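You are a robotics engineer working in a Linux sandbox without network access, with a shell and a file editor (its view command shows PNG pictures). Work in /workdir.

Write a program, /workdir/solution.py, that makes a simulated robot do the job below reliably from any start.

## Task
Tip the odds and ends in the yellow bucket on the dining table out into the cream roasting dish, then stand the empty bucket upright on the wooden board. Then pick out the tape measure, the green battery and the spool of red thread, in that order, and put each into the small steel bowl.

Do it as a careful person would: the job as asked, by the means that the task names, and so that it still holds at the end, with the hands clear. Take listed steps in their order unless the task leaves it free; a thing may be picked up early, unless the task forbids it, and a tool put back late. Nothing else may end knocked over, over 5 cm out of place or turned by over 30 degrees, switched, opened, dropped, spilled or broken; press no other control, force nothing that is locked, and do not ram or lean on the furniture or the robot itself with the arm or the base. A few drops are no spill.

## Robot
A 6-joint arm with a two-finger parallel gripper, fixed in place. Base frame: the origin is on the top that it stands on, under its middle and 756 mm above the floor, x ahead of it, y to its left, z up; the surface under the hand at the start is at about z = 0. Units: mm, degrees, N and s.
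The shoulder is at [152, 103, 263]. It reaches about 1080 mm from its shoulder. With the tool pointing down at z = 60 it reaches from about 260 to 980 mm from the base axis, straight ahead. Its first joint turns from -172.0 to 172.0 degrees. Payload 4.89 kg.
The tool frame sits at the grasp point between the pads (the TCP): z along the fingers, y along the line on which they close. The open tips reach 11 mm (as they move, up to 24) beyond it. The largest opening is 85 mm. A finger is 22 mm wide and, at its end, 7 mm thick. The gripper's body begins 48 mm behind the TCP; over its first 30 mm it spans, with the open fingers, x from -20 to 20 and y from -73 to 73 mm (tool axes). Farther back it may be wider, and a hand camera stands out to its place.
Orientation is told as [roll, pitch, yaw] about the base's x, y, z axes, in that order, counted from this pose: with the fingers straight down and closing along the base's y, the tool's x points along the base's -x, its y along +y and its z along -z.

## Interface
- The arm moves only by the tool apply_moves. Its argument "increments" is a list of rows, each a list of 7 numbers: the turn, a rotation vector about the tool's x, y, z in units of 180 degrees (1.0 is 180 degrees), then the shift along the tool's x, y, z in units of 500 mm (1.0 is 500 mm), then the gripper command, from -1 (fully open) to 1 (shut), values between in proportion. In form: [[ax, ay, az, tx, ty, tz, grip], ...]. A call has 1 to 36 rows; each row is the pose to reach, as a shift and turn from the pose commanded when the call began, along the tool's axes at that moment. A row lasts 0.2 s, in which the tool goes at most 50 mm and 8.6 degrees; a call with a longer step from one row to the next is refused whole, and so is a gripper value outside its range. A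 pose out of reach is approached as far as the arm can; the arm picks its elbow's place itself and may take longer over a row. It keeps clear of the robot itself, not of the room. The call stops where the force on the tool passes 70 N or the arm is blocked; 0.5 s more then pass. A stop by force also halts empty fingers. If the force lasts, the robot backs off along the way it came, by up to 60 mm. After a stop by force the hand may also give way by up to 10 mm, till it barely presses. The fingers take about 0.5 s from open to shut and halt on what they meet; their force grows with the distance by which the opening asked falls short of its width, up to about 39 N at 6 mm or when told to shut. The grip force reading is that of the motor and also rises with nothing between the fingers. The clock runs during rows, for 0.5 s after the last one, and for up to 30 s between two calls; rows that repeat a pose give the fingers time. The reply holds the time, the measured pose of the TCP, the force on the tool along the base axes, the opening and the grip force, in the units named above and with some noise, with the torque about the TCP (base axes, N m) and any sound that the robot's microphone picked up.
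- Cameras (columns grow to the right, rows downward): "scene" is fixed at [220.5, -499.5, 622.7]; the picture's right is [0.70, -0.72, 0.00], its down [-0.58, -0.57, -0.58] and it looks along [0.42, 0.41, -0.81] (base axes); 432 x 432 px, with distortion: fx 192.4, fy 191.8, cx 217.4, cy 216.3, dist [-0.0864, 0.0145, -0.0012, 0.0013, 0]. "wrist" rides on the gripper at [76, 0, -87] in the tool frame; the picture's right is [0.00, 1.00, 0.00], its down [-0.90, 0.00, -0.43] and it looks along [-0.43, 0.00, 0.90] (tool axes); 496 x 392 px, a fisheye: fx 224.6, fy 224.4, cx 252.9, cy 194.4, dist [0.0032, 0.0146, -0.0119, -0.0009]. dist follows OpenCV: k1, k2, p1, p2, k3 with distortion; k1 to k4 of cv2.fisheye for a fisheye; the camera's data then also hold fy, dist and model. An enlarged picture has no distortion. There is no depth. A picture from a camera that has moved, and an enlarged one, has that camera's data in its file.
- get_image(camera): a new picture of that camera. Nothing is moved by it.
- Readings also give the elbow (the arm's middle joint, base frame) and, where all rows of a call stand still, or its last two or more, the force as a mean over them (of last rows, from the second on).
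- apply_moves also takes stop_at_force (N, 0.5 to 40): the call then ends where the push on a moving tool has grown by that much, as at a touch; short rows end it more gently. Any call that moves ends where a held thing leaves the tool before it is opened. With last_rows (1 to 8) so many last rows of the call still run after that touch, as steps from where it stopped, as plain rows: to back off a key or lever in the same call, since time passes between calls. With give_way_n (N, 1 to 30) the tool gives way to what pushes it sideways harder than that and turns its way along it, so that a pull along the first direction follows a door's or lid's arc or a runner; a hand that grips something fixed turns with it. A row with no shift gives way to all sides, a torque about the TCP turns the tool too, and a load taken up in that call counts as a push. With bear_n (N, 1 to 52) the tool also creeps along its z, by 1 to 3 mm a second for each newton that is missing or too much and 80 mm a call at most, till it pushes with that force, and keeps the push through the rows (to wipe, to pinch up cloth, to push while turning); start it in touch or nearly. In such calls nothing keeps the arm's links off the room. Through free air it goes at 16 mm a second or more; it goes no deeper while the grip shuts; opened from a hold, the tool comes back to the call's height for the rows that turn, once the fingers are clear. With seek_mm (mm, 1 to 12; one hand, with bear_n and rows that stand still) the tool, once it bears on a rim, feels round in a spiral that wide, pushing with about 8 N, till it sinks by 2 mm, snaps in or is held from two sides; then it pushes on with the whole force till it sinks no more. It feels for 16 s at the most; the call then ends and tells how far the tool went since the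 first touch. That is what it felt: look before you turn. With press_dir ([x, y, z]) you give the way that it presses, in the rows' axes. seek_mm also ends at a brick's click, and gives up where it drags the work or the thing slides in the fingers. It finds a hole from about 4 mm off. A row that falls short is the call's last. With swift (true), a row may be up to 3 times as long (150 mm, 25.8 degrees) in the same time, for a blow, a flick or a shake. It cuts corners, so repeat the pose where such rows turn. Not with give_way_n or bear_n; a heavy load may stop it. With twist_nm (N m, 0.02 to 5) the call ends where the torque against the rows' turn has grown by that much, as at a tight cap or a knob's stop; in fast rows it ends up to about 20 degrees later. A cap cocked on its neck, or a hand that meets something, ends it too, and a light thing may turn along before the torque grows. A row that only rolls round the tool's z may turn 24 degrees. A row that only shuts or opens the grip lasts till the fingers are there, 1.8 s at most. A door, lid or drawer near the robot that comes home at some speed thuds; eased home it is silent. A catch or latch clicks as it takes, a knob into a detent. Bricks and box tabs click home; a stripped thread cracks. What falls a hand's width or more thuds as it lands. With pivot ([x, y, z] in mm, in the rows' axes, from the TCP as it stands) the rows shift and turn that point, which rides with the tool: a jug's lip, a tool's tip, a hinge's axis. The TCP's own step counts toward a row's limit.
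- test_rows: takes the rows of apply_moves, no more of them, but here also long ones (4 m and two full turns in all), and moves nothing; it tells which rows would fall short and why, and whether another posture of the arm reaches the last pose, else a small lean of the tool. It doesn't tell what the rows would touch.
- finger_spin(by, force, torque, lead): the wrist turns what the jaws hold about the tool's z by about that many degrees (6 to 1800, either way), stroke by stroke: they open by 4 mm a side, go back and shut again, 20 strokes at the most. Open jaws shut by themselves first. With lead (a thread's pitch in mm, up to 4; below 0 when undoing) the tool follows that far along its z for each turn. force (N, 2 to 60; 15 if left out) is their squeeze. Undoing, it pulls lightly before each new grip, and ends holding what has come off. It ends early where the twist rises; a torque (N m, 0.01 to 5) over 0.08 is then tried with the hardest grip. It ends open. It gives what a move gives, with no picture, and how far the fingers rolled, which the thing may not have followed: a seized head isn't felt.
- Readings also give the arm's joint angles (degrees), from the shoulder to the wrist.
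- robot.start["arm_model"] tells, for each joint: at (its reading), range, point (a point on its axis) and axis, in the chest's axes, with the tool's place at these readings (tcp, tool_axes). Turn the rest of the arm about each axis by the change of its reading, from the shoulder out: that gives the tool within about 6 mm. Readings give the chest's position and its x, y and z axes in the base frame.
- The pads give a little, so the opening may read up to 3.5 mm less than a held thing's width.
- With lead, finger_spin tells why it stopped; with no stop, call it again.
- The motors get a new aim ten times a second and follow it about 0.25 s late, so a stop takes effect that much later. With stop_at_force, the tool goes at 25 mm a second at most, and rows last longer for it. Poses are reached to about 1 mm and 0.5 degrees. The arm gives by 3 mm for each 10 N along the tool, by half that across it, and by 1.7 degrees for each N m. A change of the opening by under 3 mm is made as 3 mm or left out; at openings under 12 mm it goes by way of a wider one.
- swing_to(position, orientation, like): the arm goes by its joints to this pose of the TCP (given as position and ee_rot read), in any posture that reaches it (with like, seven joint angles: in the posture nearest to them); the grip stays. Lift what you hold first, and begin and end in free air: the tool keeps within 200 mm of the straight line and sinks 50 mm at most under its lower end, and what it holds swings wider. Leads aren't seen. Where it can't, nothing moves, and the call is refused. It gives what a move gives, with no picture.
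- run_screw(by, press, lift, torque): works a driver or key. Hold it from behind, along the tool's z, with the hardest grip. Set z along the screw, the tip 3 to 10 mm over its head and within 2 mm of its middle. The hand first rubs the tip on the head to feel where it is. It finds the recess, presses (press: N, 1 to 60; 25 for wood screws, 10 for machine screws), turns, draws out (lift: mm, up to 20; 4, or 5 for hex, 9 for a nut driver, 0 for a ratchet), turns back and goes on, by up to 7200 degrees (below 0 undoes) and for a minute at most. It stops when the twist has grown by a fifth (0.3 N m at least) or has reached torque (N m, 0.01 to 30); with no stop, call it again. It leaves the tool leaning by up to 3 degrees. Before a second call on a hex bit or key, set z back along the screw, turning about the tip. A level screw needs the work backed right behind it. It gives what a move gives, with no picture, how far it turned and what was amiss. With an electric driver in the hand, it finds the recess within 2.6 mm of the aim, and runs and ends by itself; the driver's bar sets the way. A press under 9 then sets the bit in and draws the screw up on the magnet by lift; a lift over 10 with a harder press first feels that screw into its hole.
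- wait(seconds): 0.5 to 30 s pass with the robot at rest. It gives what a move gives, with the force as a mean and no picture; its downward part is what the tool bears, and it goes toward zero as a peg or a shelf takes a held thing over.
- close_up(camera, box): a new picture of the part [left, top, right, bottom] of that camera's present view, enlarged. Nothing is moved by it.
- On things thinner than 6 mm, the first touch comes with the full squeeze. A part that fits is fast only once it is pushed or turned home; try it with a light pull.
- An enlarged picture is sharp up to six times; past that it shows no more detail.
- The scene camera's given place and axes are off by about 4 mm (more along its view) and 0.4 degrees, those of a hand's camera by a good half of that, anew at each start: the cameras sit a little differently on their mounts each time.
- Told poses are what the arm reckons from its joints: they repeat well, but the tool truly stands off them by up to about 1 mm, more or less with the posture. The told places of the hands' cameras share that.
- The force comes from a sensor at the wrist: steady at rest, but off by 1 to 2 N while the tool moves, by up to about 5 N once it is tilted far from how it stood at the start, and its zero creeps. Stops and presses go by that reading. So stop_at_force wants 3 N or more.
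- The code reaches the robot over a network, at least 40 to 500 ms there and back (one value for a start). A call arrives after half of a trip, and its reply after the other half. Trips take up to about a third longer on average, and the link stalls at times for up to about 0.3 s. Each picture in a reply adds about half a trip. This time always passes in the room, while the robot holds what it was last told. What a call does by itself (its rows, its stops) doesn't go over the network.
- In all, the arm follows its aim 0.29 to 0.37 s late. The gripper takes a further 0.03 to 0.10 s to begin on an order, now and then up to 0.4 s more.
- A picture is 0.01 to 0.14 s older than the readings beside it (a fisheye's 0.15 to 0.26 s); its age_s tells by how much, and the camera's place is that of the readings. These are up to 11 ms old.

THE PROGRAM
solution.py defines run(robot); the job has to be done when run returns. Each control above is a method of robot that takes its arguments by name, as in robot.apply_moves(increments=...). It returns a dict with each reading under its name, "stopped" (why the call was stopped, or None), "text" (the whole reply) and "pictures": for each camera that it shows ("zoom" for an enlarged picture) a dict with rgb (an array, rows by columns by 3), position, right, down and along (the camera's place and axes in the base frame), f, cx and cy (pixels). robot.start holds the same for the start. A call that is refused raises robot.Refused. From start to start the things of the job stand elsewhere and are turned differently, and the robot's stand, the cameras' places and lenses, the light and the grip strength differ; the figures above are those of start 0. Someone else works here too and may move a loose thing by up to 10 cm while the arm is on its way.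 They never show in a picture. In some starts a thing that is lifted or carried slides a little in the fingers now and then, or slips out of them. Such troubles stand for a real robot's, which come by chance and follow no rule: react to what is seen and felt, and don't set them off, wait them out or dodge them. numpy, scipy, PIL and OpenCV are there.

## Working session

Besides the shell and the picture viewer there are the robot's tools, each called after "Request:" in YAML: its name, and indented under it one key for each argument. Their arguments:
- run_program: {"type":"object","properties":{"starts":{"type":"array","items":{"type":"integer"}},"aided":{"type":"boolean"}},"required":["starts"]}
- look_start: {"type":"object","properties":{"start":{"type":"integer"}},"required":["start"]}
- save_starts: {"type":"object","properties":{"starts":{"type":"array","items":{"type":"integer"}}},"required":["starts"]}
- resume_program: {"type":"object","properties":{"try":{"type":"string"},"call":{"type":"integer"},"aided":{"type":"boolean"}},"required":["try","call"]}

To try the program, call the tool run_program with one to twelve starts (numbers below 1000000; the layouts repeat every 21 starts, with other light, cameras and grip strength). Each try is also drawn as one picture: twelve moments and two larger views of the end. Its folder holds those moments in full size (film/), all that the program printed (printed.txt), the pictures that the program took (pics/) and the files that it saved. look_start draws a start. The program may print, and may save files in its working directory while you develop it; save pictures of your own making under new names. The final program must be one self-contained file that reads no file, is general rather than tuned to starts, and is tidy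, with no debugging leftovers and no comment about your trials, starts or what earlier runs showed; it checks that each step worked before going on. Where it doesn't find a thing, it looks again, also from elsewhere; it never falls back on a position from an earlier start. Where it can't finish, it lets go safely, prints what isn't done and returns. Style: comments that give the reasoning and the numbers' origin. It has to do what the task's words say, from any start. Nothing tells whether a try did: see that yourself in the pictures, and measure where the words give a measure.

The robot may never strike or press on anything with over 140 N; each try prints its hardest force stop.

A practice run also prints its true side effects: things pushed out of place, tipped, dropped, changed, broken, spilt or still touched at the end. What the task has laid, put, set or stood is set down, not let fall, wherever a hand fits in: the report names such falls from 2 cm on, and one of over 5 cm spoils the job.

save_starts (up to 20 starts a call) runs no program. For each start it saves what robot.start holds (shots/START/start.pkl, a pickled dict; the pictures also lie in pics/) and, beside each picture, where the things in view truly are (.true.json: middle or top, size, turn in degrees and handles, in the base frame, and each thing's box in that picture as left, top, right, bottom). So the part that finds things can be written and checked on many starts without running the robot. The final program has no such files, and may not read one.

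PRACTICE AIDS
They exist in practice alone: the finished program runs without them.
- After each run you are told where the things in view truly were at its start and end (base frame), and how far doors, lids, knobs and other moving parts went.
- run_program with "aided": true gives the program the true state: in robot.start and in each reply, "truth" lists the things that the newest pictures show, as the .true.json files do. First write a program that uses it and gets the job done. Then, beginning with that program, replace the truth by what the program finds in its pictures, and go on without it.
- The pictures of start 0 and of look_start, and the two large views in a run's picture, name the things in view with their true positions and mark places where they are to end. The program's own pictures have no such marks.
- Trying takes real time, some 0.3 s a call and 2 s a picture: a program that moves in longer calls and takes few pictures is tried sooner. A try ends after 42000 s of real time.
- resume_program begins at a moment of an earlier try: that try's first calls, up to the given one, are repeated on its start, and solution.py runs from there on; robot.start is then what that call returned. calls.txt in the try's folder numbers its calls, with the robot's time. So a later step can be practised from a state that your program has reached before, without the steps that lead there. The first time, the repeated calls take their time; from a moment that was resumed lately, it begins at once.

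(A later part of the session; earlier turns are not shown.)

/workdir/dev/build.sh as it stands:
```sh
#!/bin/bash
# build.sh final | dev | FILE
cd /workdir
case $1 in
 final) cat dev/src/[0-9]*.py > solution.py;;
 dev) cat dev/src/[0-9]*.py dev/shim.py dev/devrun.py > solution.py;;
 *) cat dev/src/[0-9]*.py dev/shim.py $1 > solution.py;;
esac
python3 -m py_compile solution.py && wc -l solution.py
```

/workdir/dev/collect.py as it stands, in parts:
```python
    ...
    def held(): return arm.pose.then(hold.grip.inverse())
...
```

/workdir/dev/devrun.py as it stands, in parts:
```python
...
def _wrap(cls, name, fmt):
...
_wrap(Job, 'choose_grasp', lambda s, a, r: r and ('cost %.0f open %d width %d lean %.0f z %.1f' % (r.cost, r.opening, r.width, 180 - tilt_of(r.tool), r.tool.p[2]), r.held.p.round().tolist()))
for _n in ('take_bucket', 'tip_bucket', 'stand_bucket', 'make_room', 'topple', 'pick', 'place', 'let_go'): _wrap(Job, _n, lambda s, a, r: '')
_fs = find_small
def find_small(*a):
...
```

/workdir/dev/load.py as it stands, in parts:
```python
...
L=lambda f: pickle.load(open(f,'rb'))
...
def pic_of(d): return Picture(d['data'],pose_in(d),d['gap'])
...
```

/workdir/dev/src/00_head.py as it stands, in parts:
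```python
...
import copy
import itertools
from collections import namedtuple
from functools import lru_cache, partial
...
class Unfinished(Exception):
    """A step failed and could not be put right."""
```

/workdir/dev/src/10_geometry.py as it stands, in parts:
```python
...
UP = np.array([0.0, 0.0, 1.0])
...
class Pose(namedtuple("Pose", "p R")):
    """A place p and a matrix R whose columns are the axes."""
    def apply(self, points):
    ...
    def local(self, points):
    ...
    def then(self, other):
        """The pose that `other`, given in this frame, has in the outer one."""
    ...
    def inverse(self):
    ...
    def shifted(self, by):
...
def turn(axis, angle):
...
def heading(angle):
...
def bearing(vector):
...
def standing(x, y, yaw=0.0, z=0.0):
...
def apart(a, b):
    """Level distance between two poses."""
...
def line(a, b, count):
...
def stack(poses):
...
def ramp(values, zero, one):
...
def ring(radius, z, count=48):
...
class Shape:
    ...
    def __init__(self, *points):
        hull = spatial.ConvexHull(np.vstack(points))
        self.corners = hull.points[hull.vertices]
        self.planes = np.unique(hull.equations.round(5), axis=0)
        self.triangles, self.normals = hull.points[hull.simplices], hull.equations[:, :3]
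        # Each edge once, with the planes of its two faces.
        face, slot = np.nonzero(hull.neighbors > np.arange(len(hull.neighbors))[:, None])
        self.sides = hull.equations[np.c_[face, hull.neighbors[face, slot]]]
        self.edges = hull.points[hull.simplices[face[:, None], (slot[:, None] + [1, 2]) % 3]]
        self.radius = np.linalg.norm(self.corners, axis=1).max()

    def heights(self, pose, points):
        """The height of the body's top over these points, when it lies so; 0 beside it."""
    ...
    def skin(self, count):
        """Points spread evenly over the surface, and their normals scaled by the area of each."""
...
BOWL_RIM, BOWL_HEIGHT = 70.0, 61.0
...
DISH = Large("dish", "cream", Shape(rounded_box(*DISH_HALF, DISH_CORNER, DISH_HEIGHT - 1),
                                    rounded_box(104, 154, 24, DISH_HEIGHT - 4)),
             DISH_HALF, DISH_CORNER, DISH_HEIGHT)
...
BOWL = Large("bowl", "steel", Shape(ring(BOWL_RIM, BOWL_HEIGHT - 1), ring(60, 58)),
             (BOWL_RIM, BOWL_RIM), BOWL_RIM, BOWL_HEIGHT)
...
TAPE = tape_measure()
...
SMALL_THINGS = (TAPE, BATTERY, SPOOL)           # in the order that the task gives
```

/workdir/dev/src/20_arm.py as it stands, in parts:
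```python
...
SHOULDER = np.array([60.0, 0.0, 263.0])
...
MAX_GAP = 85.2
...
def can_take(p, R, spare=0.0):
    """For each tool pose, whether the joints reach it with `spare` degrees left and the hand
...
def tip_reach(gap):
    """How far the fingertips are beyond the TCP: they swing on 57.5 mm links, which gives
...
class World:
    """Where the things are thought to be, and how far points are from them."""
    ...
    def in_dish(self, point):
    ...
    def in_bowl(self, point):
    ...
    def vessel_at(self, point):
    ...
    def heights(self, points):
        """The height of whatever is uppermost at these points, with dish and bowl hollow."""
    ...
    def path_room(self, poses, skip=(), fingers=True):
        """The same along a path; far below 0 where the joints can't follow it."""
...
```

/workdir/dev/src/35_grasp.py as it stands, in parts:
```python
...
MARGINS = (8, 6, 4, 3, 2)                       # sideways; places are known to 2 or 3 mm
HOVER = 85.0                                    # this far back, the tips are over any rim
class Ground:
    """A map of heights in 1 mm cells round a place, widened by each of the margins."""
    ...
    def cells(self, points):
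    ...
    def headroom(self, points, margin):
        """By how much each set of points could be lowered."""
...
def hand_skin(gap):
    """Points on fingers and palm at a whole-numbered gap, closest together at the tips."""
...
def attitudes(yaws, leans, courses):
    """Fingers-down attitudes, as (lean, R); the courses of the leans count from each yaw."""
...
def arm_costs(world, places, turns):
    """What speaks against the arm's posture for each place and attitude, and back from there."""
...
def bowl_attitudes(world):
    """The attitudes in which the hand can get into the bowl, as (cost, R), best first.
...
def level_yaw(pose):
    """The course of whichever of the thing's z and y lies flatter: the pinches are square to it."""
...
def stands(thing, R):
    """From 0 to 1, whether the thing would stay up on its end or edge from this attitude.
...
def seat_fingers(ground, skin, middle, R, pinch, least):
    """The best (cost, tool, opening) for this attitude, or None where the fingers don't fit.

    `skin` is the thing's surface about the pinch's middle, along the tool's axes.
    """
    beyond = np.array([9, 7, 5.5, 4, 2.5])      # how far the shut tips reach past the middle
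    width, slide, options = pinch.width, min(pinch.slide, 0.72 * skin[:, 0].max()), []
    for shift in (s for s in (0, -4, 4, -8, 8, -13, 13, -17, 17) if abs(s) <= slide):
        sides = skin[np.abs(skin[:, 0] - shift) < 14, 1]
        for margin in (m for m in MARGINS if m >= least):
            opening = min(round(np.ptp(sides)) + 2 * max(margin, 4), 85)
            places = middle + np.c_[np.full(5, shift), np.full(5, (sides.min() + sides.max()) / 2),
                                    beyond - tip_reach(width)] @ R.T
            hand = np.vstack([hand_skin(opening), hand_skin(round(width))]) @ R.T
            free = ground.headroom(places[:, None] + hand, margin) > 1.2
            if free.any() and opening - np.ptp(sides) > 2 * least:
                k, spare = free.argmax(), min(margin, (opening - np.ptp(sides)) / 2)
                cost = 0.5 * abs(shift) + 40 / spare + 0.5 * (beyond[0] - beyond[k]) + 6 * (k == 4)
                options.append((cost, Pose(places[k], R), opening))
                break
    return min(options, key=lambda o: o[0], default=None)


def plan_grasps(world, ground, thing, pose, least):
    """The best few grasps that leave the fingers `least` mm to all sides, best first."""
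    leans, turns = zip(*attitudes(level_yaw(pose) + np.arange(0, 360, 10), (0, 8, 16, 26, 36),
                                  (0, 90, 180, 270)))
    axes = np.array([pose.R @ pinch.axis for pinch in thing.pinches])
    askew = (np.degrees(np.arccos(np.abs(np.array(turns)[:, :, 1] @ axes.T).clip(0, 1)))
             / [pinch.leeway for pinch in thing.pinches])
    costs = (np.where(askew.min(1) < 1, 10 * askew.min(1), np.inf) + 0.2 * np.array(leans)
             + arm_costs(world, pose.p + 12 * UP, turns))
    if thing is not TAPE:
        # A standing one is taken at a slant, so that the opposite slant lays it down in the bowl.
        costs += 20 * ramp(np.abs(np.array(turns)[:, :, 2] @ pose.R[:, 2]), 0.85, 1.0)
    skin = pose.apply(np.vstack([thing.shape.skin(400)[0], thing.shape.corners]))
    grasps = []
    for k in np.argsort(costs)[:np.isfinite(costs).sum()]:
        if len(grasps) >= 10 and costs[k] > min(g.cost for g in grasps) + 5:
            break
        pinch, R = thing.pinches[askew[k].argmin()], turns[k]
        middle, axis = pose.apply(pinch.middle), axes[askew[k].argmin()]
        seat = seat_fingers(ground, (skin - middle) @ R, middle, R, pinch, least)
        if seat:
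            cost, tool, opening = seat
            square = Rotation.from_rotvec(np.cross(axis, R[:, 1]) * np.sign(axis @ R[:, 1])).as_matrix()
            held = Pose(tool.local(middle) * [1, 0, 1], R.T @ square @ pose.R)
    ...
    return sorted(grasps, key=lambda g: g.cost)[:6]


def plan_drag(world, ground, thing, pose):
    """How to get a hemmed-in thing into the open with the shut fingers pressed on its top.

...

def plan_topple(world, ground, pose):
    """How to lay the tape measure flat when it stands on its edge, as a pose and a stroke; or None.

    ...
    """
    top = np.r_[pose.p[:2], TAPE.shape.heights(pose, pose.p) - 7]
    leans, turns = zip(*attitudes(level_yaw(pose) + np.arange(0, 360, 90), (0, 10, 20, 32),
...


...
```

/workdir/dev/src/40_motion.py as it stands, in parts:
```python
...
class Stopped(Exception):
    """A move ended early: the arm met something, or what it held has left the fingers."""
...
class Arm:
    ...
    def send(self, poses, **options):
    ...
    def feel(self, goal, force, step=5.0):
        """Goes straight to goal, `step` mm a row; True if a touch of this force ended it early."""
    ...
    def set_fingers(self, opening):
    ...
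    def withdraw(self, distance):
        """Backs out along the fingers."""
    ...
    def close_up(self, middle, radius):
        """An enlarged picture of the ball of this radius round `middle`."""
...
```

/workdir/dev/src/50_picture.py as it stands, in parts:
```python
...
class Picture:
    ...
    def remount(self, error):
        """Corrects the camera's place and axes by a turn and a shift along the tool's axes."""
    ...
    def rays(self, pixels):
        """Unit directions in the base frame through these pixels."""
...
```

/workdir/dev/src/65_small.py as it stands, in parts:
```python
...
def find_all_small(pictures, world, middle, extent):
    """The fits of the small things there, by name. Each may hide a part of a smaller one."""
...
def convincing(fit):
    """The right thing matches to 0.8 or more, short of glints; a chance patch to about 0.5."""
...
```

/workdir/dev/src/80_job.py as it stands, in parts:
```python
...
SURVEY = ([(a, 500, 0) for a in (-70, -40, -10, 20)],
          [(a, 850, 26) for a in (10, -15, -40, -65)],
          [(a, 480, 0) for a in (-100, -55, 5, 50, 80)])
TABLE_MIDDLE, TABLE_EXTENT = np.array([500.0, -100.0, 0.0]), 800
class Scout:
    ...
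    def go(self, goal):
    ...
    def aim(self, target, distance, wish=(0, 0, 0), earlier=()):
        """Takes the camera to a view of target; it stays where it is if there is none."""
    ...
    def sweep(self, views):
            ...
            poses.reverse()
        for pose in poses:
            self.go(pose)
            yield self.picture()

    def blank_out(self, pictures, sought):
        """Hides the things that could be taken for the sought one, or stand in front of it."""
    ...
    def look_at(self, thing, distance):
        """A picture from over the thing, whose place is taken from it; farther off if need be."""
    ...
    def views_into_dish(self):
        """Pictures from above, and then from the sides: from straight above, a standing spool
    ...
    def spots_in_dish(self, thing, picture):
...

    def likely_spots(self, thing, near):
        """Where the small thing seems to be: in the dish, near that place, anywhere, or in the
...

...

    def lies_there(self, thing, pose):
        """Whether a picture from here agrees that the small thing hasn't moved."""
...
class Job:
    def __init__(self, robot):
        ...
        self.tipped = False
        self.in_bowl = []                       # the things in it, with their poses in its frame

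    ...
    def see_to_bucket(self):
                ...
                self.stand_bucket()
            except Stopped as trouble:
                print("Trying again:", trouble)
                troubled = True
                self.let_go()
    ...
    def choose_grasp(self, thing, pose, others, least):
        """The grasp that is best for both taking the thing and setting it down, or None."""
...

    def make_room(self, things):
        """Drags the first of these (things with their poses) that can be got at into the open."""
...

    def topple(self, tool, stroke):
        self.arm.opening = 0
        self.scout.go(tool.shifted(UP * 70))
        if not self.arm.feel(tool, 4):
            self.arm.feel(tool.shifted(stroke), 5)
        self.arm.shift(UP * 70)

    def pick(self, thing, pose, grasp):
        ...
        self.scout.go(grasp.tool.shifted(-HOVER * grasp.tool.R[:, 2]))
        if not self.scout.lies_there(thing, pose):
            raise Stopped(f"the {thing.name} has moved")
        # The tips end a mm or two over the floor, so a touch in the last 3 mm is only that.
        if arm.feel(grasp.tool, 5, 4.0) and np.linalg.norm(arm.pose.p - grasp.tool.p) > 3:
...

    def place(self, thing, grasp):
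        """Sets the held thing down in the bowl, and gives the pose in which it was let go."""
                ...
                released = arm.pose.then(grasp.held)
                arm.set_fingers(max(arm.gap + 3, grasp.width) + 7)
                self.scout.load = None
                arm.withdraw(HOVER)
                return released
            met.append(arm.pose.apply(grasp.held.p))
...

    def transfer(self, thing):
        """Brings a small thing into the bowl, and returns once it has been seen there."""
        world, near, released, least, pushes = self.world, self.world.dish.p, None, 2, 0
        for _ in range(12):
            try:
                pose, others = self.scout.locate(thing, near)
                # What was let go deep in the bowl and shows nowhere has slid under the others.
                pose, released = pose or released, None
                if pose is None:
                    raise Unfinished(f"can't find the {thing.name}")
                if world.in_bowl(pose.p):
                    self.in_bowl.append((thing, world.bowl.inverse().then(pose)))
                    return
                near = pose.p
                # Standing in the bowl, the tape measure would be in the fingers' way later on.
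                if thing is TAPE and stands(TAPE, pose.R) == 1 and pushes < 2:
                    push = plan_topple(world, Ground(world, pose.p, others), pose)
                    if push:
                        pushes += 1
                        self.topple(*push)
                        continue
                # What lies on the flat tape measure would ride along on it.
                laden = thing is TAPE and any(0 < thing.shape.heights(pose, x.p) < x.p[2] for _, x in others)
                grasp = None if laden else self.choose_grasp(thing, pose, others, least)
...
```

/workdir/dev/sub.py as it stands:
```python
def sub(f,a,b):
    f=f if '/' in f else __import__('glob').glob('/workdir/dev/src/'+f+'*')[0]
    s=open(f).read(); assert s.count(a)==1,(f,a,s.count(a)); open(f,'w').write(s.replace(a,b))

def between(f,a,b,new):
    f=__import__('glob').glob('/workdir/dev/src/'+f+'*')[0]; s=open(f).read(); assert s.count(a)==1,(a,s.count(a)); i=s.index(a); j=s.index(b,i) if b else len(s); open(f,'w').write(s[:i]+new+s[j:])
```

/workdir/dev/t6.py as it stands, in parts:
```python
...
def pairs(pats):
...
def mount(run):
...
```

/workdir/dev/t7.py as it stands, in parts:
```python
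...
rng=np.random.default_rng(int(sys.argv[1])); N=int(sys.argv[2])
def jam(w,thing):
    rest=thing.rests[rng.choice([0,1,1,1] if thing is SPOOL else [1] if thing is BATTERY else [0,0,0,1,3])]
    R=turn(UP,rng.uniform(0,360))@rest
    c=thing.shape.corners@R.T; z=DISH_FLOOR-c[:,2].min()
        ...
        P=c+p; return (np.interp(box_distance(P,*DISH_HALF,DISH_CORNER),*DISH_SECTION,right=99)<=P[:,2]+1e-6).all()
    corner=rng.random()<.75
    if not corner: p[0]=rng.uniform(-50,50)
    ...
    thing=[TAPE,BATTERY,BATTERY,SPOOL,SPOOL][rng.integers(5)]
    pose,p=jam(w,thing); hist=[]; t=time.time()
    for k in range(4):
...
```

View /workdir/dev/m.png

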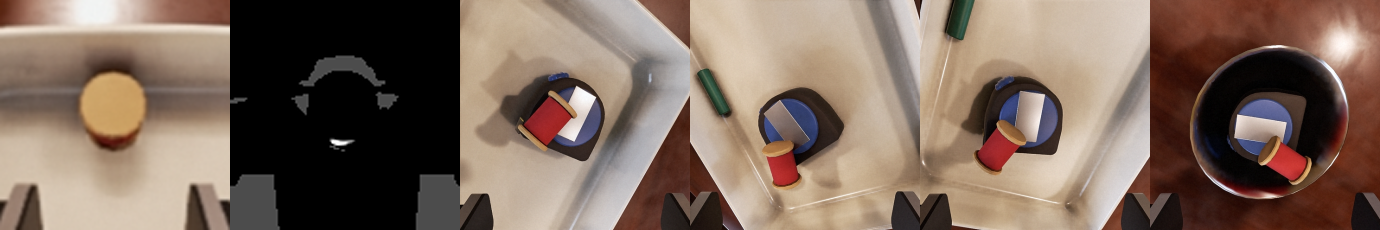

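```bash
cd /workdir && cat > /tmp/e.py <<'E'
exec(open('dev/sub.py').read())
sub('10',"        self.radius = np.linalg.norm(self.corners, axis=1).max()\n","""        self.radius = np.linalg.norm(self.corners, axis=1).max()
        self.points = np.vstack([self.skin(300)[0], self.corners])
""")
sub('35','''    width, slide, options = pinch.width, min(pinch.slide, 0.72 * skin[:, 0].max()), []
''','''    # The pads are 22 wide, so 8 mm off its middle they still cover that by 3.
    width, slide, options = pinch.width, np.clip(0.72 * skin[:, 0].max(), 8, pinch.slide), []
''')
sub('35','skin = pose.apply(np.vstack([thing.shape.skin(400)[0], thing.shape.corners]))','skin = pose.apply(thing.shape.points)')
between('35','def plan_drag(','def plan_topple(','''def rests_on(upper, lower):
    """Whether a good part of one thing lies over the other; both are a thing with its pose."""
    points = upper[1].apply(upper[0].shape.points)
    tops = lower[0].shape.heights(lower[1], points)
    return np.mean((tops > 0) & (points[:, 2] > tops)) > 0.06


def shut_hands(world, pose, step):
    """The shut hand over a thing in the attitudes that the arm can take, as (cost, R, points).

    A leaning hand touches with an edge of its tips; the points are counted from its middle.
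    """
    leans, turns = zip(*attitudes(level_yaw(pose) + np.arange(0, 360, step), (0, 10, 20, 32),
                                  (0, 90, 180, 270)))
    costs = 0.3 * np.array(leans) + arm_costs(world, pose.p + 30 * UP, turns)
    for k in np.flatnonzero(np.isfinite(costs)):
        hand = hand_skin(0) @ turns[k].T
        edge = hand[hand[:, 2] < hand[:, 2].min() + 0.5].mean(0)
        yield costs[k], Pose(-edge, turns[k]), hand - edge


def plan_drag(world, ground, thing, pose):
    """How to get a hemmed-in thing into the open with the shut fingers pressed on its top.

    Returns the tool's pose at the touch, the stroke and the thing's shift by it; or None.
    """
    # A lying round thing follows the fingers along its axis. Across it, it rolls at half their
    # speed, so the stroke has to end before it comes out behind the tips.
    across = heading(level_yaw(pose) + 90) * (thing is not TAPE and abs(pose.R[2, 2]) < 0.7)
    body, top = pose.apply(thing.shape.points), np.r_[pose.p[:2], thing.shape.heights(pose, pose.p)]

    def shift(stroke):
        return stroke - 0.5 * (stroke @ across) * across

    def crowding(stroke):
        return 2 * ground.crowding[ground.cells(pose.p + shift(stroke))]

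    ways = [heading(level_yaw(pose) + a) for a in range(0, 360, 30)]
    ways = [way for way in ways if ground.headroom(body + shift(20 * way), 0)
            > min(ground.headroom(body, 0), 0) - 3]
    ways = sorted(ways, key=lambda way: crowding(40 * way))[:3]
    steps = (-8, -4, 0, 4, 8)
    offsets = np.array([[x, y, 0] for x in steps for y in steps]) @ turn(UP, level_yaw(pose)).T
    options = []
    for cost, tool, hand in shut_hands(world, pose, 45):
        tips = hand[hand_skin(0)[:, 2] > tip_reach(0) - 0.1]
        # With no margin, the fingers slide down the dish's sloping wall, which does no harm.
        free = np.array([ground.headroom(top + offsets[:, None] + hand, m) > 2 for m in MARGINS + (0,)])
        margins = np.array(MARGINS + (1,))[free.argmax(0)]
        for offset, margin in zip(offsets[free[-1]], margins[free[-1]]):
            if max(np.hypot(*(tips + offset + d)[:, :2].T).min() for d in ring(2, 0, 4)) > 2.7:
                continue
            for way in ways:
                rolling = way @ across * across
                behind = (-(tips + offset) @ rolling).max() / max(rolling @ rolling, 1e-6)
                length = min(2 * behind - 4, 45) if rolling @ rolling > 1e-6 else 45
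                if length > 10:
                    options.append((cost + 30 / margin + 0.3 * np.linalg.norm(offset) + crowding(length * way),
                                    tool.shifted(top + offset), length * way))
    for _, tool, stroke in sorted(options, key=lambda o: o[0]):
        sweep = tool.apply(hand_skin(0)) + np.linspace(0, 1, 5)[:, None, None] * stroke
        if ground.headroom(sweep, 0).min() > 2:
            return tool, stroke, shift(stroke)
    return None


''')
between('35',"    top = np.r_[pose.p[:2], TAPE.shape.heights(pose, pose.p) - 7]",None,'''    top, options = np.r_[pose.p[:2], TAPE.shape.heights(pose, pose.p) - 7], []
    for cost, tool, hand in shut_hands(world, pose, 90):
        for way in (heading(level_yaw(pose)), -heading(level_yaw(pose))):
            places = top + np.linspace(-34, 28, 8)[:, None] * way
            if (ground.headroom(places[:, None] + hand, 4).min() > 1
                    and can_take(*stack([tool.shifted(x) for x in places[[0, -1]]])).all()):
                options.append((cost + 3 * ground.crowding[ground.cells(pose.p + 50 * way)],
                                tool.shifted(places[0]), 62 * way))
    return min(options, key=lambda o: o[0])[1:] if options else None


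def seating(ground, thing, grasp, spots, R):
    """The heights of the held thing's middle over these spots: at which it touches down, and at
    which the fingers also have room to open by 4 mm each and to be drawn out."""
    body = grasp.held.apply(thing.shape.points) - grasp.held.p
    hand = hand_skin(round(min(grasp.width + 8, 85))) - grasp.held.p
    touch = -ground.headroom(spots[:, None] + body @ R.T, 0)
    return touch, np.maximum(touch, 1 - ground.headroom(spots[:, None] + hand @ R.T, 3))


def plan_aside(world, thing, grasp, others):
    """The tool pose that sets the held thing down in the dish, away from the others; or None."""
    R = grasp.tool.R
    spots = world.dish.apply([[x, y, 0] for x in (-40, 0, 40) for y in (-75, -35, 0, 35, 75)])
    touch, height = seating(Ground(world, world.dish.p, others), thing, grasp, spots, R)
    places = spots + height[:, None] * UP - R @ grasp.held.p
    room = np.min([np.hypot(*(spots - pose.p)[:, :2].T) for _, pose in others], axis=0)
    costs = 2 * height - touch - room.clip(0, 110) + arm_costs(world, places, R)
    return Pose(places[costs.argmin()], R) if np.isfinite(costs.min()) else None


def plan_release(world, ground, thing, grasp, avoid=()):
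    """(cost, tool pose) that brings the held thing lowest into the bowl, or None.

    `avoid` holds places where the thing didn't get down before.
    """
    spots = world.bowl.p + np.vstack([np.zeros(3), ring(8, 0, 6), ring(18, 0, 12), ring(28, 0, 16),
                                      ring(38, 0, 20)])
    spots = spots[np.linalg.norm(spots - world.bowl.p, axis=1) < BOWL_RIM - thing.shape.radius - 5]
    places, turns, costs = [], [], []
    for _, R in bowl_attitudes(world):
        touch, height = seating(ground, thing, grasp, spots, R)
        # Low is good, and better still where the thing itself touches down and has no way to fall.
        cost = (height + 0.7 * (height - touch) + 0.15 * np.degrees(np.arccos(-R[2, 2].clip(-1, 1)))
                + 20 * stands(thing, R @ grasp.held.R)
                + sum(ramp(np.hypot(*(spots - x)[:, :2].T), 45, 10) * 40 for x in avoid))
        for k in np.argsort(cost)[:16]:
            places.append(spots[k] + height[k] * UP - R @ grasp.held.p)
            turns.append(R)
            costs.append(cost[k])
    costs = np.array(costs) + arm_costs(world, places, turns) if costs else np.array([np.inf])
    k = costs.argmin()
    return (costs[k], Pose(places[k], turns[k])) if np.isfinite(costs[k]) else None
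''')
sub('00','import itertools\n','')
sub('35','in the attitudes that the arm can take, as (cost, R, points).\n\n    A leaning hand touches with an edge of its tips; the points are counted from its middle.','in the attitudes that the arm can take, as (cost, tool, points).\n\n    A leaning hand touches with an edge of its tips; the middle of that edge is the origin.')
# scout
sub('80','(-100, -55, 5, 50, 80)','(-82, -55, 5, 50, 80)')
sub('80','''        for pose in poses:
            self.go(pose)
            yield self.picture()
''','''        for pose in poses:
            if self.world.path_room([pose])[0] > 10:
                self.go(pose)
                yield self.picture()
''')
between('80','    def likely_spots(self','    def lies_there(self','''    def likely_spots(self, thing, near, surveys):
        """Where the small thing seems to be: in the dish, near that place, in view of the surveys,
        or in the bowl. The bowl comes first if that place is over it."""
        world = self.world
        if world.in_bowl(near):
            self.look_at(BOWL, 230)
            yield world.bowl.p + 30 * UP
        for picture in self.views_into_dish():
            yield from self.spots_in_dish(thing, picture)[:2]
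        pictures = []
        for course in (0, 120, 240):
            self.aim(near * [1, 1, 0], 420, (course, 24, 0), pictures)
            pictures.append(self.picture())
        for views in (None, *surveys):
            pictures = list(self.sweep(views)) if views else pictures
            fit = find_small(pictures, thing, world, None, TABLE_MIDDLE, TABLE_EXTENT)
            if convincing(fit):
                yield fit.pose.p
        if surveys:
            self.look_at(BOWL, 230)
            yield world.bowl.p + 30 * UP

    def locate(self, thing, near, released=None):
        """The small thing's pose, and those of the others next to it, from two enlarged views.

        `released` is its pose as it was let go deep in the bowl. It may show badly in the dark
        there, or slide under the others; so that pose holds unless it is seen elsewhere.
        """
        world = self.world
        self.arm.opening = MAX_GAP
        for spot in self.likely_spots(thing, near, () if released else SURVEY):
            # The camera stays on the side of the dish's middle, where no wall is in its way.
            # Elsewhere the spot may be past the table's edge, so the hand stays over the chairs.
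            vessel, pictures = world.vessel_at(spot), []
            course = bearing(spot - (world.dish.p if vessel is DISH else SHOULDER))
            for side in (-60, 60):
                self.aim(spot, 240 if vessel else 460, (course + side, 24, 0), pictures)
                pictures.append(self.arm.close_up(spot, 95))
            fits = find_all_small(pictures, world, spot, 110)
            fit = fits.pop(thing.name, None)
            if fit and (released and vessel is BOWL or convincing(fit) and (vessel or fit.match > 0.8)):
                return fit.pose, [(t, fits[t.name].pose) for t in SMALL_THINGS if t.name in fits]
        if released:
            return released, []
        raise Unfinished(f"can't find the {thing.name}")

''')
between('80','    def make_room(self, things):','    def topple(self','''    def drag(self, thing, pose, others):
        """Drags the thing into the open; False if the fingers can't get on top of it."""
        arm, plan = self.arm, plan_drag(self.world, Ground(self.world, pose.p, others), thing, pose)
        if plan:
            tool, stroke, _ = plan
            arm.opening = 0
            self.scout.go(tool.shifted(UP * 70))
            if arm.feel(tool.shifted(-8 * UP), 4, 3.0):
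                rows = line(arm.pose, arm.pose.shifted(stroke), 14)
                arm.send(rows + rows[-1:], bear_n=6, press_dir=(-UP @ arm.pose.R).tolist())
            arm.shift(UP * 70)
        return bool(plan)

    def set_aside(self, thing, pose, others):
        """Moves the thing to a free place in the dish; False if it can't be gripped."""
        for grasp in plan_grasps(self.world, Ground(self.world, pose.p, others), thing, pose, 2):
            tool = plan_aside(self.world, thing, grasp, others)
            if tool:
                self.pick(thing, pose, grasp)
                self.scout.go(tool.shifted(UP * 80))
                self.arm.feel(tool.shifted(-5 * UP), 4, 3.0)
                self.release(grasp)
                return True
        return False

    def make_room(self, thing, pose, others, riders):
        """Frees a thing that others lie on, or that they or the dish's walls hem in."""
        world, own = self.world, (thing, pose)
        others = sorted(others, key=lambda other: apart(other[1], pose))
        clearing = [(move, other) for other in riders or others for move in (self.set_aside, self.drag)]
        if riders or plan_grasps(world, Ground(world, pose.p, []), thing, pose, 3):
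            moves = clearing + [(self.drag, own)]
        else:
            moves = [(self.drag, own)] + clearing
        if not any(move(*one, [x for x in [own] + others if x is not one]) for move, one in moves):
            raise Stopped(f"the {thing.name} can't be got at")

''')
sub('80','''    def topple(self, tool, stroke):
        self.arm.opening = 0
        self.scout.go(tool.shifted(UP * 70))
        if not self.arm.feel(tool, 4):
            self.arm.feel(tool.shifted(stroke), 5)
        self.arm.shift(UP * 70)
''','''    def topple(self, pose, others):
        """Lays the tape measure flat from standing on its edge; False if there is no way to."""
        arm, plan = self.arm, plan_topple(self.world, Ground(self.world, pose.p, others), pose)
        if plan:
            tool, stroke = plan
            arm.opening = 0
            self.scout.go(tool.shifted(UP * 70))
            if not arm.feel(tool, 4):
                arm.feel(tool.shifted(stroke), 5)
            arm.shift(UP * 70)
        return bool(plan)
''')
sub('80','''        if not self.scout.lies_there(thing, pose):
            raise Stopped(f"the {thing.name} has moved")
''','''        # From here the thing may show badly, so one that was found twice in a place is there.
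        if not (self.doubted and apart(self.doubted, pose) < 5 or self.scout.lies_there(thing, pose)):
            self.doubted = pose
            raise Stopped(f"the {thing.name} may have been moved")
''')
sub('80','''        self.in_bowl = []   ''','''        self.doubted = None                     # where a small thing seemed to have gone from
        self.in_bowl = []   ''')
sub('80','''    def place(self, thing, grasp):''','''    def release(self, grasp):
        self.arm.set_fingers(max(self.arm.gap + 3, grasp.width) + 7)
        self.scout.load = None
        self.arm.withdraw(HOVER)

    def place(self, thing, grasp):''')
sub('80','''                arm.set_fingers(max(arm.gap + 3, grasp.width) + 7)
                self.scout.load = None
                arm.withdraw(HOVER)
                return released''','''                self.release(grasp)
                return released''')
between('80','    def transfer(self, thing):','            except Stopped as trouble:\n                print("Trying again:", trouble)\n                least','''    def transfer(self, thing):
        """Brings a small thing into the bowl, and returns once it has been found there."""
        world, near, released, least = self.world, self.world.dish.p, None, 2
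        for attempt in range(12):
            try:
                pose, others = self.scout.locate(thing, near, released)
                if world.in_bowl(pose.p):
                    self.in_bowl.append((thing, world.bowl.inverse().then(pose)))
                    return
                near, released = pose.p, None
                riders = [other for other in others if rests_on(other, (thing, pose))]
                # Standing in the bowl, the tape measure would be in the fingers' way later on.
                if (thing is TAPE and stands(thing, pose.R) == 1 and attempt < 3 and not riders
                        and self.topple(pose, others)):
                    continue
                grasp = None if riders else self.choose_grasp(thing, pose, others, least)
                if grasp:
                    self.pick(thing, pose, grasp)
                    near, released = world.bowl.p, self.place(thing, grasp)
                else:
                    least = 2
                    self.make_room(thing, pose, others, riders)
''')
sub('80','''                    near, released = world.bowl.p, self.place(thing, grasp)
''','''                    released, near = self.place(thing, grasp), world.bowl.p
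''')
sub('/workdir/dev/devrun.py',"'make_room', 'topple', ","'make_room', ")
sub('/workdir/dev/devrun.py',"_fs = find_small","for _n in ('topple', 'drag', 'set_aside'): _wrap(Job, _n, lambda s, a, r: r)\n_fs = find_small")
E
python3 /tmp/e.py && dev/build.sh dev && sed -i 's/corner=rng.random()<.75/corner=rng.random()<.7/; s/R=turn(UP,rng.uniform(0,360))@rest/R=turn(UP,rng.uniform(0,360) if rng.random()<.5 else 90*rng.integers(4))@rest/' dev/t7.py && (OMP_NUM_THREADS=1 python3 dev/t7.py 1 60 > /tmp/a.txt & OMP_NUM_THREADS=1 python3 dev/t7.py 2 60 > /tmp/b.txt; wait); cat /tmp/a.txt /tmp/b.txt
```

```text
2166 solution.py
9 battery [-91. 111.  12.] axis [ 0. -1.  0.] ['drag 15/13 lean 32', 'drag 24/22 lean 0', 'grasp 10'] 6.7s
[(('battery', 1, 'gras'), 7), (('battery', 2, 'gras'), 14), (('battery', 3, 'gras'), 1), (('spool', 1, 'gras'), 15), (('spool', 2, 'gras'), 10), (('tape measure', 1, 'gras'), 8), (('tape measure', 2, 'gras'), 5)]
3 battery [ 91. 111.  12.] axis [0. 1. 0.] ['drag 15/13 lean 32', 'drag 24/22 lean 0', 'grasp 10'] 6.9s
20 battery [  91. -111.   12.] axis [0. 1. 0.] ['drag 15/13 lean 32', 'drag 24/22 lean 0', 'grasp 10'] 5.5s
13 battery [ -91. -111.   12.] axis [ 0. -1.  0.] ['drag 15/13 lean 32', 'drag 24/22 lean 0', 'grasp 9'] 7.1s
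4 battery [ -91. -111.   12.] axis [0. 1. 0.] ['drag 15/13 lean 32', 'drag 24/22 lean 0', 'grasp 12'] 5.7s
11 battery [-91. 109.  12.] axis [ 0. -1.  0.] ['drag 15/13 lean 32', 'drag 24/22 lean 0', 'grasp 9'] 5.1s
4 battery [  87. -112.   12.] axis [-0.2  1.   0. ] ['drag 24/22 lean 0', 'drag 40/36 lean 0', 'grasp 8'] 5.8s
18 battery [ 73. 132.  12.] axis [ 0.9 -0.4  0. ] ['drag 12/8 lean 0', 'drag 22/11 lean 0', 'grasp 24'] 7.3s
6 battery [-91. 111.  12.] axis [ 0. -1.  0.] ['drag 15/13 lean 32', 'drag 24/22 lean 0', 'grasp 12'] 7.6s
12 battery [  91. -111.   12.] axis [0. 1. 0.] ['drag 15/13 lean 32', 'drag 24/22 lean 0', 'grasp 10'] 6.4s
6 battery [ 91. 111.  12.] axis [0. 1. 0.] ['drag 15/13 lean 32', 'drag 24/22 lean 0', 'grasp 11'] 6.7s
[(('battery', 1, 'gras'), 7), (('battery', 2, 'gras'), 10), (('battery', 3, 'gras'), 10), (('spool', 1, 'gras'), 8), (('spool', 2, 'gras'), 15), (('tape measure', 1, 'gras'), 3), (('tape measure', 2, 'gras'), 7)]
```

```bash
cd /workdir && cat > /tmp/e.py <<'E'
exec(open('dev/sub.py').read())
sub('35',"key=lambda way: crowding(40 * way))[:3]","key=lambda way: crowding(40 * way))[:5]")
sub('/workdir/dev/t7.py',"pose,p=jam(w,thing);","pose,p=jam(w,thing); pose=pose.shifted(rng.normal(0,1.5,3)*[1,1,0]); p=w.dish.local(pose.p);")
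E
python3 /tmp/e.py && (OMP_NUM_THREADS=1 python3 dev/t7.py 3 100 > /tmp/a.txt & OMP_NUM_THREADS=1 python3 dev/t7.py 4 100 > /tmp/b.txt; wait); cat /tmp/a.txt /tmp/b.txt | cut -c1-260
```

```text
15 battery [  73. -131.   12.] axis [-1.  -0.1  0. ] ['drag 24/22 lean 0', 'drag 26/23 lean 0', 'grasp 8'] 6.0s
18 battery [ -77. -130.   12.] axis [-0.8  0.5  0. ] ['drag 20/13 lean 10', 'drag 37/19 lean 10', 'grasp 18'] 4.2s
7 battery [-85. 121.  12.] axis [0.4 0.9 0. ] ['drag 20/13 lean 10', 'drag 14/7 lean 0', 'grasp 28'] 5.6s
17 battery [ 73. 134.  12.] axis [ 0.9 -0.3  0. ] ['drag 12/8 lean 0', 'drag 12/8 lean 0', 'drag 18/9 lean 0', 'grasp 24'] 10.3s
1 battery [ 85. 123.  12.] axis [-0.2  1.   0. ] ['drag 20/13 lean 10', 'drag 17/11 lean 0', 'grasp 31'] 4.1s
19 battery [ 72. 131.  12.] axis [-1.  0.  0.] ['drag 26/23 lean 0', 'drag 26/23 lean 0', 'grasp 8'] 5.0s
17 battery [ -75. -126.   12.] axis [-0.8  0.6  0. ] ['drag 31/16 lean 20', 'drag 39/20 lean 10', 'grasp 12'] 2.8s
[(('battery', 1, 'gras'), 7), (('battery', 2, 'gras'), 22), (('battery', 3, 'gras'), 6), (('battery', 4, 'gras'), 1), (('spool', 1, 'gras'), 21), (('spool', 2, 'gras'), 15), (('tape measure', 1, 'gras'), 11), (('tape measure', 2, 'gras'), 17)]
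20 battery [ 73. 130.  12.] axis [-1.  0.  0.] ['drag 24/22 lean 0', 'drag 40/36 lean 0', 'grasp 7'] 6.1s
11 battery [-91. 121.  12.] axis [0.1 1.  0. ] ['drag 15/13 lean 32', 'drag 12/8 lean 10', 'drag 12/8 lean 0', 'drag 18/9 lean 0'] 7.4s
13 battery [  91. -114.   12.] axis [-0.1 -1.   0. ] ['drag 15/13 lean 32', 'drag 45/45 lean 0', 'grasp 35'] 7.1s
17 battery [-85. 123.  12.] axis [0.3 1.  0. ] ['drag 16/15 lean 0', 'drag 16/15 lean 0', 'drag 21/14 lean 0', 'grasp 24'] 9.0s
[(('battery', 1, 'gras'), 10), (('battery', 2, 'gras'), 22), (('battery', 3, 'gras'), 2), (('battery', 4, 'drag'), 1), (('battery', 4, 'gras'), 1), (('spool', 1, 'gras'), 24), (('spool', 2, 'gras'), 19), (('tape measure', 1, 'gras'), 10), (('tape measure', 2, 
```

```bash
cd /workdir && sed -i 's/for attempt in range(12):/for attempt in range(15):/' dev/src/80_job.py && cat > dev/t2.py <<'E'
exec(open('/workdir/dev/t6.py').read().split("if __name__")[0])
def two(x):
    run,a,b=x; D=[L(run+'/p%03d.pkl'%n) for n in (a,b)]; P=[pic_of(d) for d in D]; T=D[-1]['truth']; w=World()
    for p in P: p.remount(mount(run))
    tp=lambda n: standing(*T[n]['centre'][:2],T[n]['yaw']); w.dish,w.board,w.bowl=tp('roasting dish'),tp('bread board'),tp('prep bowl')
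    r=P[0].rays(np.array(P[0].rgb.shape[:2])/2); spot=P[0].place+r*(25-P[0].place[2])/r[2]
    if not w.in_dish(spot): return
    F=find_all_small(P,w,spot,110); X=[(t,F[t.name].pose) for t in SMALL_THINGS if t.name in F]; o=[]
    for u in X:
        for l in X:
            if u is l or apart(u[1],l[1])>u[0].shape.radius+l[0].shape.radius-8: continue
            pts=u[1].apply(u[0].shape.points); tops=l[0].shape.heights(l[1],pts); sh=np.mean((tops>0)&(pts[:,2]>tops))
            if u[1].p[2]>l[1].p[2] or sh>0:
                s='%s z%.0f on %s z%.0f d%.0f: %.2f'%(u[0].name[:3],u[1].p[2],l[0].name[:3],l[1].p[2],apart(u[1],l[1]),sh)
                if sh>.06:
                    oth=[x for x in X if x is not u]; G=plan_grasps(w,Ground(w,u[1].p,oth),*u,2); t=G and plan_aside(w,u[0],G[0],oth)
                    s+=' aside %s'%(w.dish.local(t.then(G[0].held).p).round() if t else None)+' from %s'%w.dish.local(l[1].p).round()
                o.append(s)
    return o and run.split('start')[1]+':%d '%a+' | '.join(o)
X=[x for x in pairs(['014*','015*','016*','017*']) if x[1]<170]
with mp.Pool(2) as pool: print('\n'.join(r for r in pool.map(two,X) if r))
E
OMP_NUM_THREADS=1 python3 dev/t2.py
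```

```text
1:80 tap z21 on bat z12 d61: 0.00
26:74 spo z20 on bat z12 d39: 0.01
26:112 spo z20 on bat z12 d38: 0.01
3:92 spo z26 on bat z12 d17: 0.28 aside None from [ 67. -35.  12.]
3:128 spo z26 on bat z12 d17: 0.26 aside [40. 75. 25.] from [ 67. -35.  12.]
3:143 spo z27 on bat z12 d17: 0.27 aside [40. 75. 27.] from [ 67. -35.  12.]
3:158 spo z25 on bat z12 d18: 0.26 aside [40. 75. 25.] from [ 66. -34.  12.]
11:68 tap z38 on spo z25 d56: 0.00
13:68 spo z51 on tap z21 d28: 0.58 aside [  0. -75.  23.] from [-62.  20.  21.]
13:84 spo z25 on tap z21 d62: 0.00
11:66 tap z21 on spo z20 d59: 0.00
13:66 bat z45 on tap z21 d16: 0.79 aside [ 40. -75.  14.] from [-61.  30.  21.]
13:82 bat z38 on tap z21 d40: 0.34 aside [ 40. -75.  28.] from [-59.  29.  21.]
3:66 spo z51 on tap z21 d52: 0.03
12:99 tap z21 on bat z12 d61: 0.00 | spo z20 on bat z12 d40: 0.00
12:135 spo z20 on bat z12 d40: 0.00
14:70 spo z51 on tap z21 d28: 0.65 aside [40. 75. 20.] from [-24. -57.  21.]
14:86 spo z57 on tap z26 d25: 0.61 aside [40. 75. 23.] from [ -8. -21.  26.]
14:102 spo z51 on tap z21 d29: 0.61 aside [-40. -75.  20.] from [ 1. 12. 21.]
14:118 spo z49 on tap z21 d34: 0.44 aside [-40. -75.  25.] from [11. 46. 21.]
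4:70 tap z21 on spo z20 d63: 0.00
7:67 tap z21 on bat z12 d59: 0.00
```

```bash
cd /workdir && dev/build.sh dev
```

```text
2166 solution.py
```

Request:
run_program:
  starts: [6,7,14,16,17,18,19,20]
  aided: true

```text
start 6: the program ran to its end; ended at 389 s after 175 calls; force stops 0; side effects: none; picture: runs/018_start6/film.png
truly, at the start (base frame, mm): bucket middle [304.0, -262.0, 133.0], turned -45.0 degrees; roasting dish middle [644.0, -467.0, 30.0], turned 72.0 degrees; bread board middle [523.0, 0.0, 8.0], turned 45.0 degrees; tape measure middle [332.0, -233.0, 37.0], turned -45.0 degrees; prep bowl middle [890.0, -257.0, 30.0], turned -145.0 degrees; battery middle [255.0, -254.0, 11.0], turned -45.0 degrees; spool of thread middle [304.0, -318.0, 24.0], turned -45.0 degrees; bucket handle middle [210.0, -355.0, 238.0], turned to 93.0 degrees (shut 93.0, open -93.0)
truly, at the end (base frame, mm): bucket middle [518.0, -3.0, 149.0], turned -52.0 degrees; roasting dish middle [644.0, -467.0, 30.0], turned 72.0 degrees; bread board middle [523.0, 0.0, 8.0], turned 45.0 degrees; tape measure middle [889.0, -260.0, 27.0], turned -14.0 degrees; prep bowl middle [890.0, -256.0, 30.0], turned -146.0 degrees; battery middle [884.0, -302.0, 39.0], turned 82.0 degrees; spool of thread middle [850.0, -249.0, 55.0], turned -168.0 degrees; bucket handle middle [413.0, -84.0, 254.0], turned to 93.0 degrees (shut 93.0, open -93.0)
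truly, parts that move: bucket handle turns from 93 (shut) to -93 (open) degrees: 93 at the start, 73.4 to 93 on the way, 93 at the end
Done.

start 7: the program ran to its end; ended at 324 s after 179 calls; force stops 0; side effects: none; picture: runs/018_start7/film.png
truly, at the start (base frame, mm): bucket middle [304.0, -332.0, 133.0], turned -45.0 degrees; roasting dish middle [620.0, -503.0, 30.0], turned -118.0 degrees; bread board middle [523.0, -71.0, 8.0], turned 45.0 degrees; tape measure middle [332.0, -304.0, 37.0], turned -45.0 degrees; prep bowl middle [918.0, -236.0, 30.0], turned 107.0 degrees; battery middle [255.0, -325.0, 11.0], turned -45.0 degrees; spool of thread middle [304.0, -389.0, 24.0], turned -45.0 degrees; table candle middle [297.0, 127.0, 185.0], turned -45.0 degrees; table candle middle [509.0, 340.0, 185.0], turned -45.0 degrees; candlestick middle [297.0, 127.0, 65.0], turned -45.0 degrees
truly, at the end (base frame, mm): bucket middle [526.0, -78.0, 149.0], turned 10.0 degrees; roasting dish middle [620.0, -502.0, 30.0], turned -118.0 degrees; bread board middle [523.0, -71.0, 8.0], turned 45.0 degrees; tape measure middle [911.0, -231.0, 27.0], turned -135.0 degrees; prep bowl middle [912.0, -235.0, 30.0], turned 106.0 degrees; battery middle [886.0, -218.0, 45.0], turned 22.0 degrees; spool of thread middle [878.0, -246.0, 52.0], turned 52.0 degrees; bucket handle middle [550.0, -209.0, 254.0], turned to 93.0 degrees (shut 93.0, open -93.0)
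truly, parts that move: bucket handle turns from 93 (shut) to -93 (open) degrees: 93 at the start, 72.6 to 93 on the way, 93 at the end
Done.

start 14: the program ran to its end; ended at 333 s after 181 calls; force stops 0; side effects: none; picture: runs/018_start14/film.png
truly, at the start (base frame, mm): bucket middle [304.0, -262.0, 133.0], turned -45.0 degrees; roasting dish middle [637.0, -478.0, 30.0], turned -152.0 degrees; bread board middle [523.0, 0.0, 8.0], turned 45.0 degrees; tape measure middle [332.0, -233.0, 37.0], turned -45.0 degrees; prep bowl middle [973.0, -125.0, 30.0], turned -67.0 degrees; battery middle [255.0, -254.0, 11.0], turned -45.0 degrees; spool of thread middle [304.0, -318.0, 24.0], turned -45.0 degrees; orange middle [733.0, 174.0, 34.0]
truly, at the end (base frame, mm): bucket middle [512.0, -3.0, 149.0], turned -53.0 degrees; roasting dish middle [637.0, -478.0, 30.0], turned -152.0 degrees; bread board middle [523.0, 0.0, 8.0], turned 45.0 degrees; tape measure middle [970.0, -120.0, 27.0], turned -130.0 degrees; prep bowl middle [972.0, -124.0, 30.0], turned -66.0 degrees; battery middle [947.0, -107.0, 45.0], turned -65.0 degrees; spool of thread middle [933.0, -134.0, 51.0], turned -79.0 degrees; bucket handle middle [406.0, -83.0, 254.0], turned to 93.0 degrees (shut 93.0, open -93.0)
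truly, parts that move: bucket handle turns from 93 (shut) to -93 (open) degrees: 93 at the start, 69.8 to 93 on the way, 93 at the end
Done.

start 16: the program ran to its end; ended at 340 s after 179 calls; force stops 0; side effects: none; picture: runs/018_start16/film.png
truly, at the start (base frame, mm): bucket middle [340.0, -297.0, 133.0], turned -45.0 degrees; roasting dish middle [690.0, -580.0, 30.0], turned -135.0 degrees; bread board middle [559.0, -35.0, 8.0], turned 45.0 degrees; tape measure middle [368.0, -269.0, 37.0], turned -45.0 degrees; prep bowl middle [818.0, -412.0, 30.0], turned -63.0 degrees; battery middle [290.0, -289.0, 11.0], turned -45.0 degrees; spool of thread middle [340.0, -353.0, 24.0], turned -45.0 degrees; table candle middle [332.0, 163.0, 185.0], turned -45.0 degrees; candlestick middle [332.0, 163.0, 65.0], turned -45.0 degrees; table candle middle [544.0, 375.0, 185.0], turned -45.0 degrees; candlestick middle [544.0, 375.0, 65.0], turned -45.0 degrees
truly, at the end (base frame, mm): bucket middle [556.0, -38.0, 149.0], turned -50.0 degrees; roasting dish middle [690.0, -580.0, 30.0], turned -135.0 degrees; bread board middle [559.0, -35.0, 8.0], turned 45.0 degrees; tape measure middle [817.0, -413.0, 27.0], turned -60.0 degrees; prep bowl middle [821.0, -412.0, 30.0], turned -62.0 degrees; battery middle [802.0, -373.0, 32.0], turned 110.0 degrees; spool of thread middle [790.0, -389.0, 54.0], turned -111.0 degrees; bucket handle middle [454.0, -122.0, 254.0], turned to 93.0 degrees (shut 93.0, open -93.0)
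truly, parts that move: bucket handle turns from 93 (shut) to -93 (open) degrees: 93 at the start, 66.4 to 93 on the way, 93 at the end
Done.

start 17: the program ran to its end; ended at 429 s after 218 calls; force stops 0; side effects: none; picture: runs/018_start17/film.png
truly, at the start (base frame, mm): bucket middle [340.0, -297.0, 133.0], turned -45.0 degrees; roasting dish middle [700.0, -522.0, 30.0], turned 58.0 degrees; bread board middle [559.0, -35.0, 8.0], turned 45.0 degrees; tape measure middle [368.0, -269.0, 37.0], turned -45.0 degrees; prep bowl middle [934.0, -278.0, 30.0], turned 61.0 degrees; battery middle [290.0, -289.0, 11.0], turned -45.0 degrees; spool of thread middle [340.0, -353.0, 24.0], turned -45.0 degrees; table candle middle [332.0, 163.0, 185.0], turned -45.0 degrees; bucket handle middle [246.0, -391.0, 238.0], turned to 93.0 degrees (shut 93.0, open -93.0)
truly, at the end (base frame, mm): bucket middle [558.0, -39.0, 149.0], turned -46.0 degrees; roasting dish middle [700.0, -522.0, 30.0], turned 58.0 degrees; bread board middle [559.0, -35.0, 8.0], turned 45.0 degrees; tape measure middle [932.0, -284.0, 27.0], turned 135.0 degrees; prep bowl middle [934.0, -279.0, 30.0], turned 60.0 degrees; battery middle [895.0, -265.0, 28.0], turned 136.0 degrees; spool of thread middle [897.0, -267.0, 50.0], turned 45.0 degrees; bucket handle middle [462.0, -132.0, 254.0], turned to 93.0 degrees (shut 93.0, open -93.0)
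truly, parts that move: bucket handle turns from 93 (shut) to -93 (open) degrees: 93 at the start, 66.7 to 93 on the way, 93 at the end
Trying again: the bucket has slid in the fingers
Done.

start 18: the program ran to its end; ended at 355 s after 175 calls; force stops 0; side effects: none; picture: runs/018_start18/film.png
truly, at the start (base frame, mm): bucket middle [340.0, -297.0, 133.0], turned -45.0 degrees; roasting dish middle [672.0, -466.0, 30.0], turned 67.0 degrees; bread board middle [559.0, -35.0, 8.0], turned 45.0 degrees; tape measure middle [368.0, -269.0, 37.0], turned -45.0 degrees; prep bowl middle [928.0, -118.0, 30.0], turned 136.0 degrees; battery middle [290.0, -289.0, 11.0], turned -45.0 degrees; spool of thread middle [340.0, -353.0, 24.0], turned -45.0 degrees; bucket handle middle [246.0, -391.0, 238.0], turned to 93.0 degrees (shut 93.0, open -93.0)
truly, at the end (base frame, mm): bucket middle [567.0, -41.0, 149.0], turned 15.0 degrees; roasting dish middle [672.0, -466.0, 30.0], turned 67.0 degrees; bread board middle [559.0, -35.0, 8.0], turned 45.0 degrees; tape measure middle [927.0, -121.0, 27.0], turned -65.0 degrees; prep bowl middle [932.0, -120.0, 30.0], turned 136.0 degrees; battery middle [964.0, -102.0, 23.0], turned -143.0 degrees; spool of thread middle [967.0, -97.0, 48.0], turned 40.0 degrees; bucket handle middle [601.0, -169.0, 254.0], turned to 93.0 degrees (shut 93.0, open -93.0)
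truly, parts that move: bucket handle turns from 93 (shut) to -93 (open) degrees: 93 at the start, 69.3 to 93 on the way, 93 at the end
Done.

start 19: the program ran to its end; ended at 429 s after 216 calls; force stops 0; side effects: none; picture: runs/018_start19/film.png
truly, at the start (base frame, mm): bucket middle [304.0, -332.0, 133.0], turned -45.0 degrees; roasting dish middle [587.0, -587.0, 30.0], turned -45.0 degrees; bread board middle [523.0, -71.0, 8.0], turned 45.0 degrees; tape measure middle [332.0, -304.0, 37.0], turned -45.0 degrees; prep bowl middle [752.0, -289.0, 30.0], turned -99.0 degrees; battery middle [255.0, -325.0, 11.0], turned -45.0 degrees; spool of thread middle [304.0, -389.0, 24.0], turned -45.0 degrees; bucket handle middle [210.0, -426.0, 238.0], turned to 93.0 degrees (shut 93.0, open -93.0)
truly, at the end (base frame, mm): bucket middle [524.0, -78.0, 149.0], turned 64.0 degrees; roasting dish middle [589.0, -585.0, 30.0], turned -45.0 degrees; bread board middle [523.0, -71.0, 8.0], turned 45.0 degrees; tape measure middle [751.0, -291.0, 26.0], turned 6.0 degrees; prep bowl middle [753.0, -286.0, 30.0], turned -97.0 degrees; battery middle [778.0, -301.0, 46.0], turned -102.0 degrees; spool of thread middle [733.0, -252.0, 56.0], turned 104.0 degrees; bucket handle middle [644.0, -135.0, 254.0], turned to 93.0 degrees (shut 93.0, open -93.0)
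truly, parts that move: bucket handle turns from 93 (shut) to -93 (open) degrees: 93 at the start, 65.7 to 93 on the way, 93 at the end
Trying again: the bucket has slid in the fingers
Done.

start 20: the program ran to its end; ended at 468 s after 194 calls; force stops 0; side effects: none; picture: runs/018_start20/film.png
truly, at the start (base frame, mm): bucket middle [339.0, -297.0, 133.0], turned -45.0 degrees; roasting dish middle [638.0, -477.0, 30.0], turned 51.0 degrees; bread board middle [559.0, -35.0, 8.0], turned 45.0 degrees; tape measure middle [368.0, -269.0, 37.0], turned -45.0 degrees; prep bowl middle [931.0, -310.0, 30.0], turned 116.0 degrees; battery middle [290.0, -290.0, 11.0], turned -45.0 degrees; spool of thread middle [339.0, -354.0, 24.0], turned -45.0 degrees; bucket handle middle [246.0, -391.0, 238.0], turned to 93.0 degrees (shut 93.0, open -93.0)
truly, at the end (base frame, mm): bucket middle [565.0, -39.0, 149.0], turned 13.0 degrees; roasting dish middle [638.0, -477.0, 30.0], turned 51.0 degrees; bread board middle [559.0, -35.0, 8.0], turned 45.0 degrees; tape measure middle [934.0, -311.0, 27.0], turned 132.0 degrees; prep bowl middle [929.0, -312.0, 30.0], turned 117.0 degrees; battery middle [903.0, -335.0, 38.0], turned -127.0 degrees; spool of thread middle [968.0, -324.0, 57.0], turned 35.0 degrees; bucket handle middle [594.0, -168.0, 254.0], turned to 93.0 degrees (shut 93.0, open -93.0)
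truly, parts that move: bucket handle turns from 93 (shut) to -93 (open) degrees: 93 at the start, 69.1 to 93 on the way, 93 at the end
Trying again: the spool may have been moved
Done.
```

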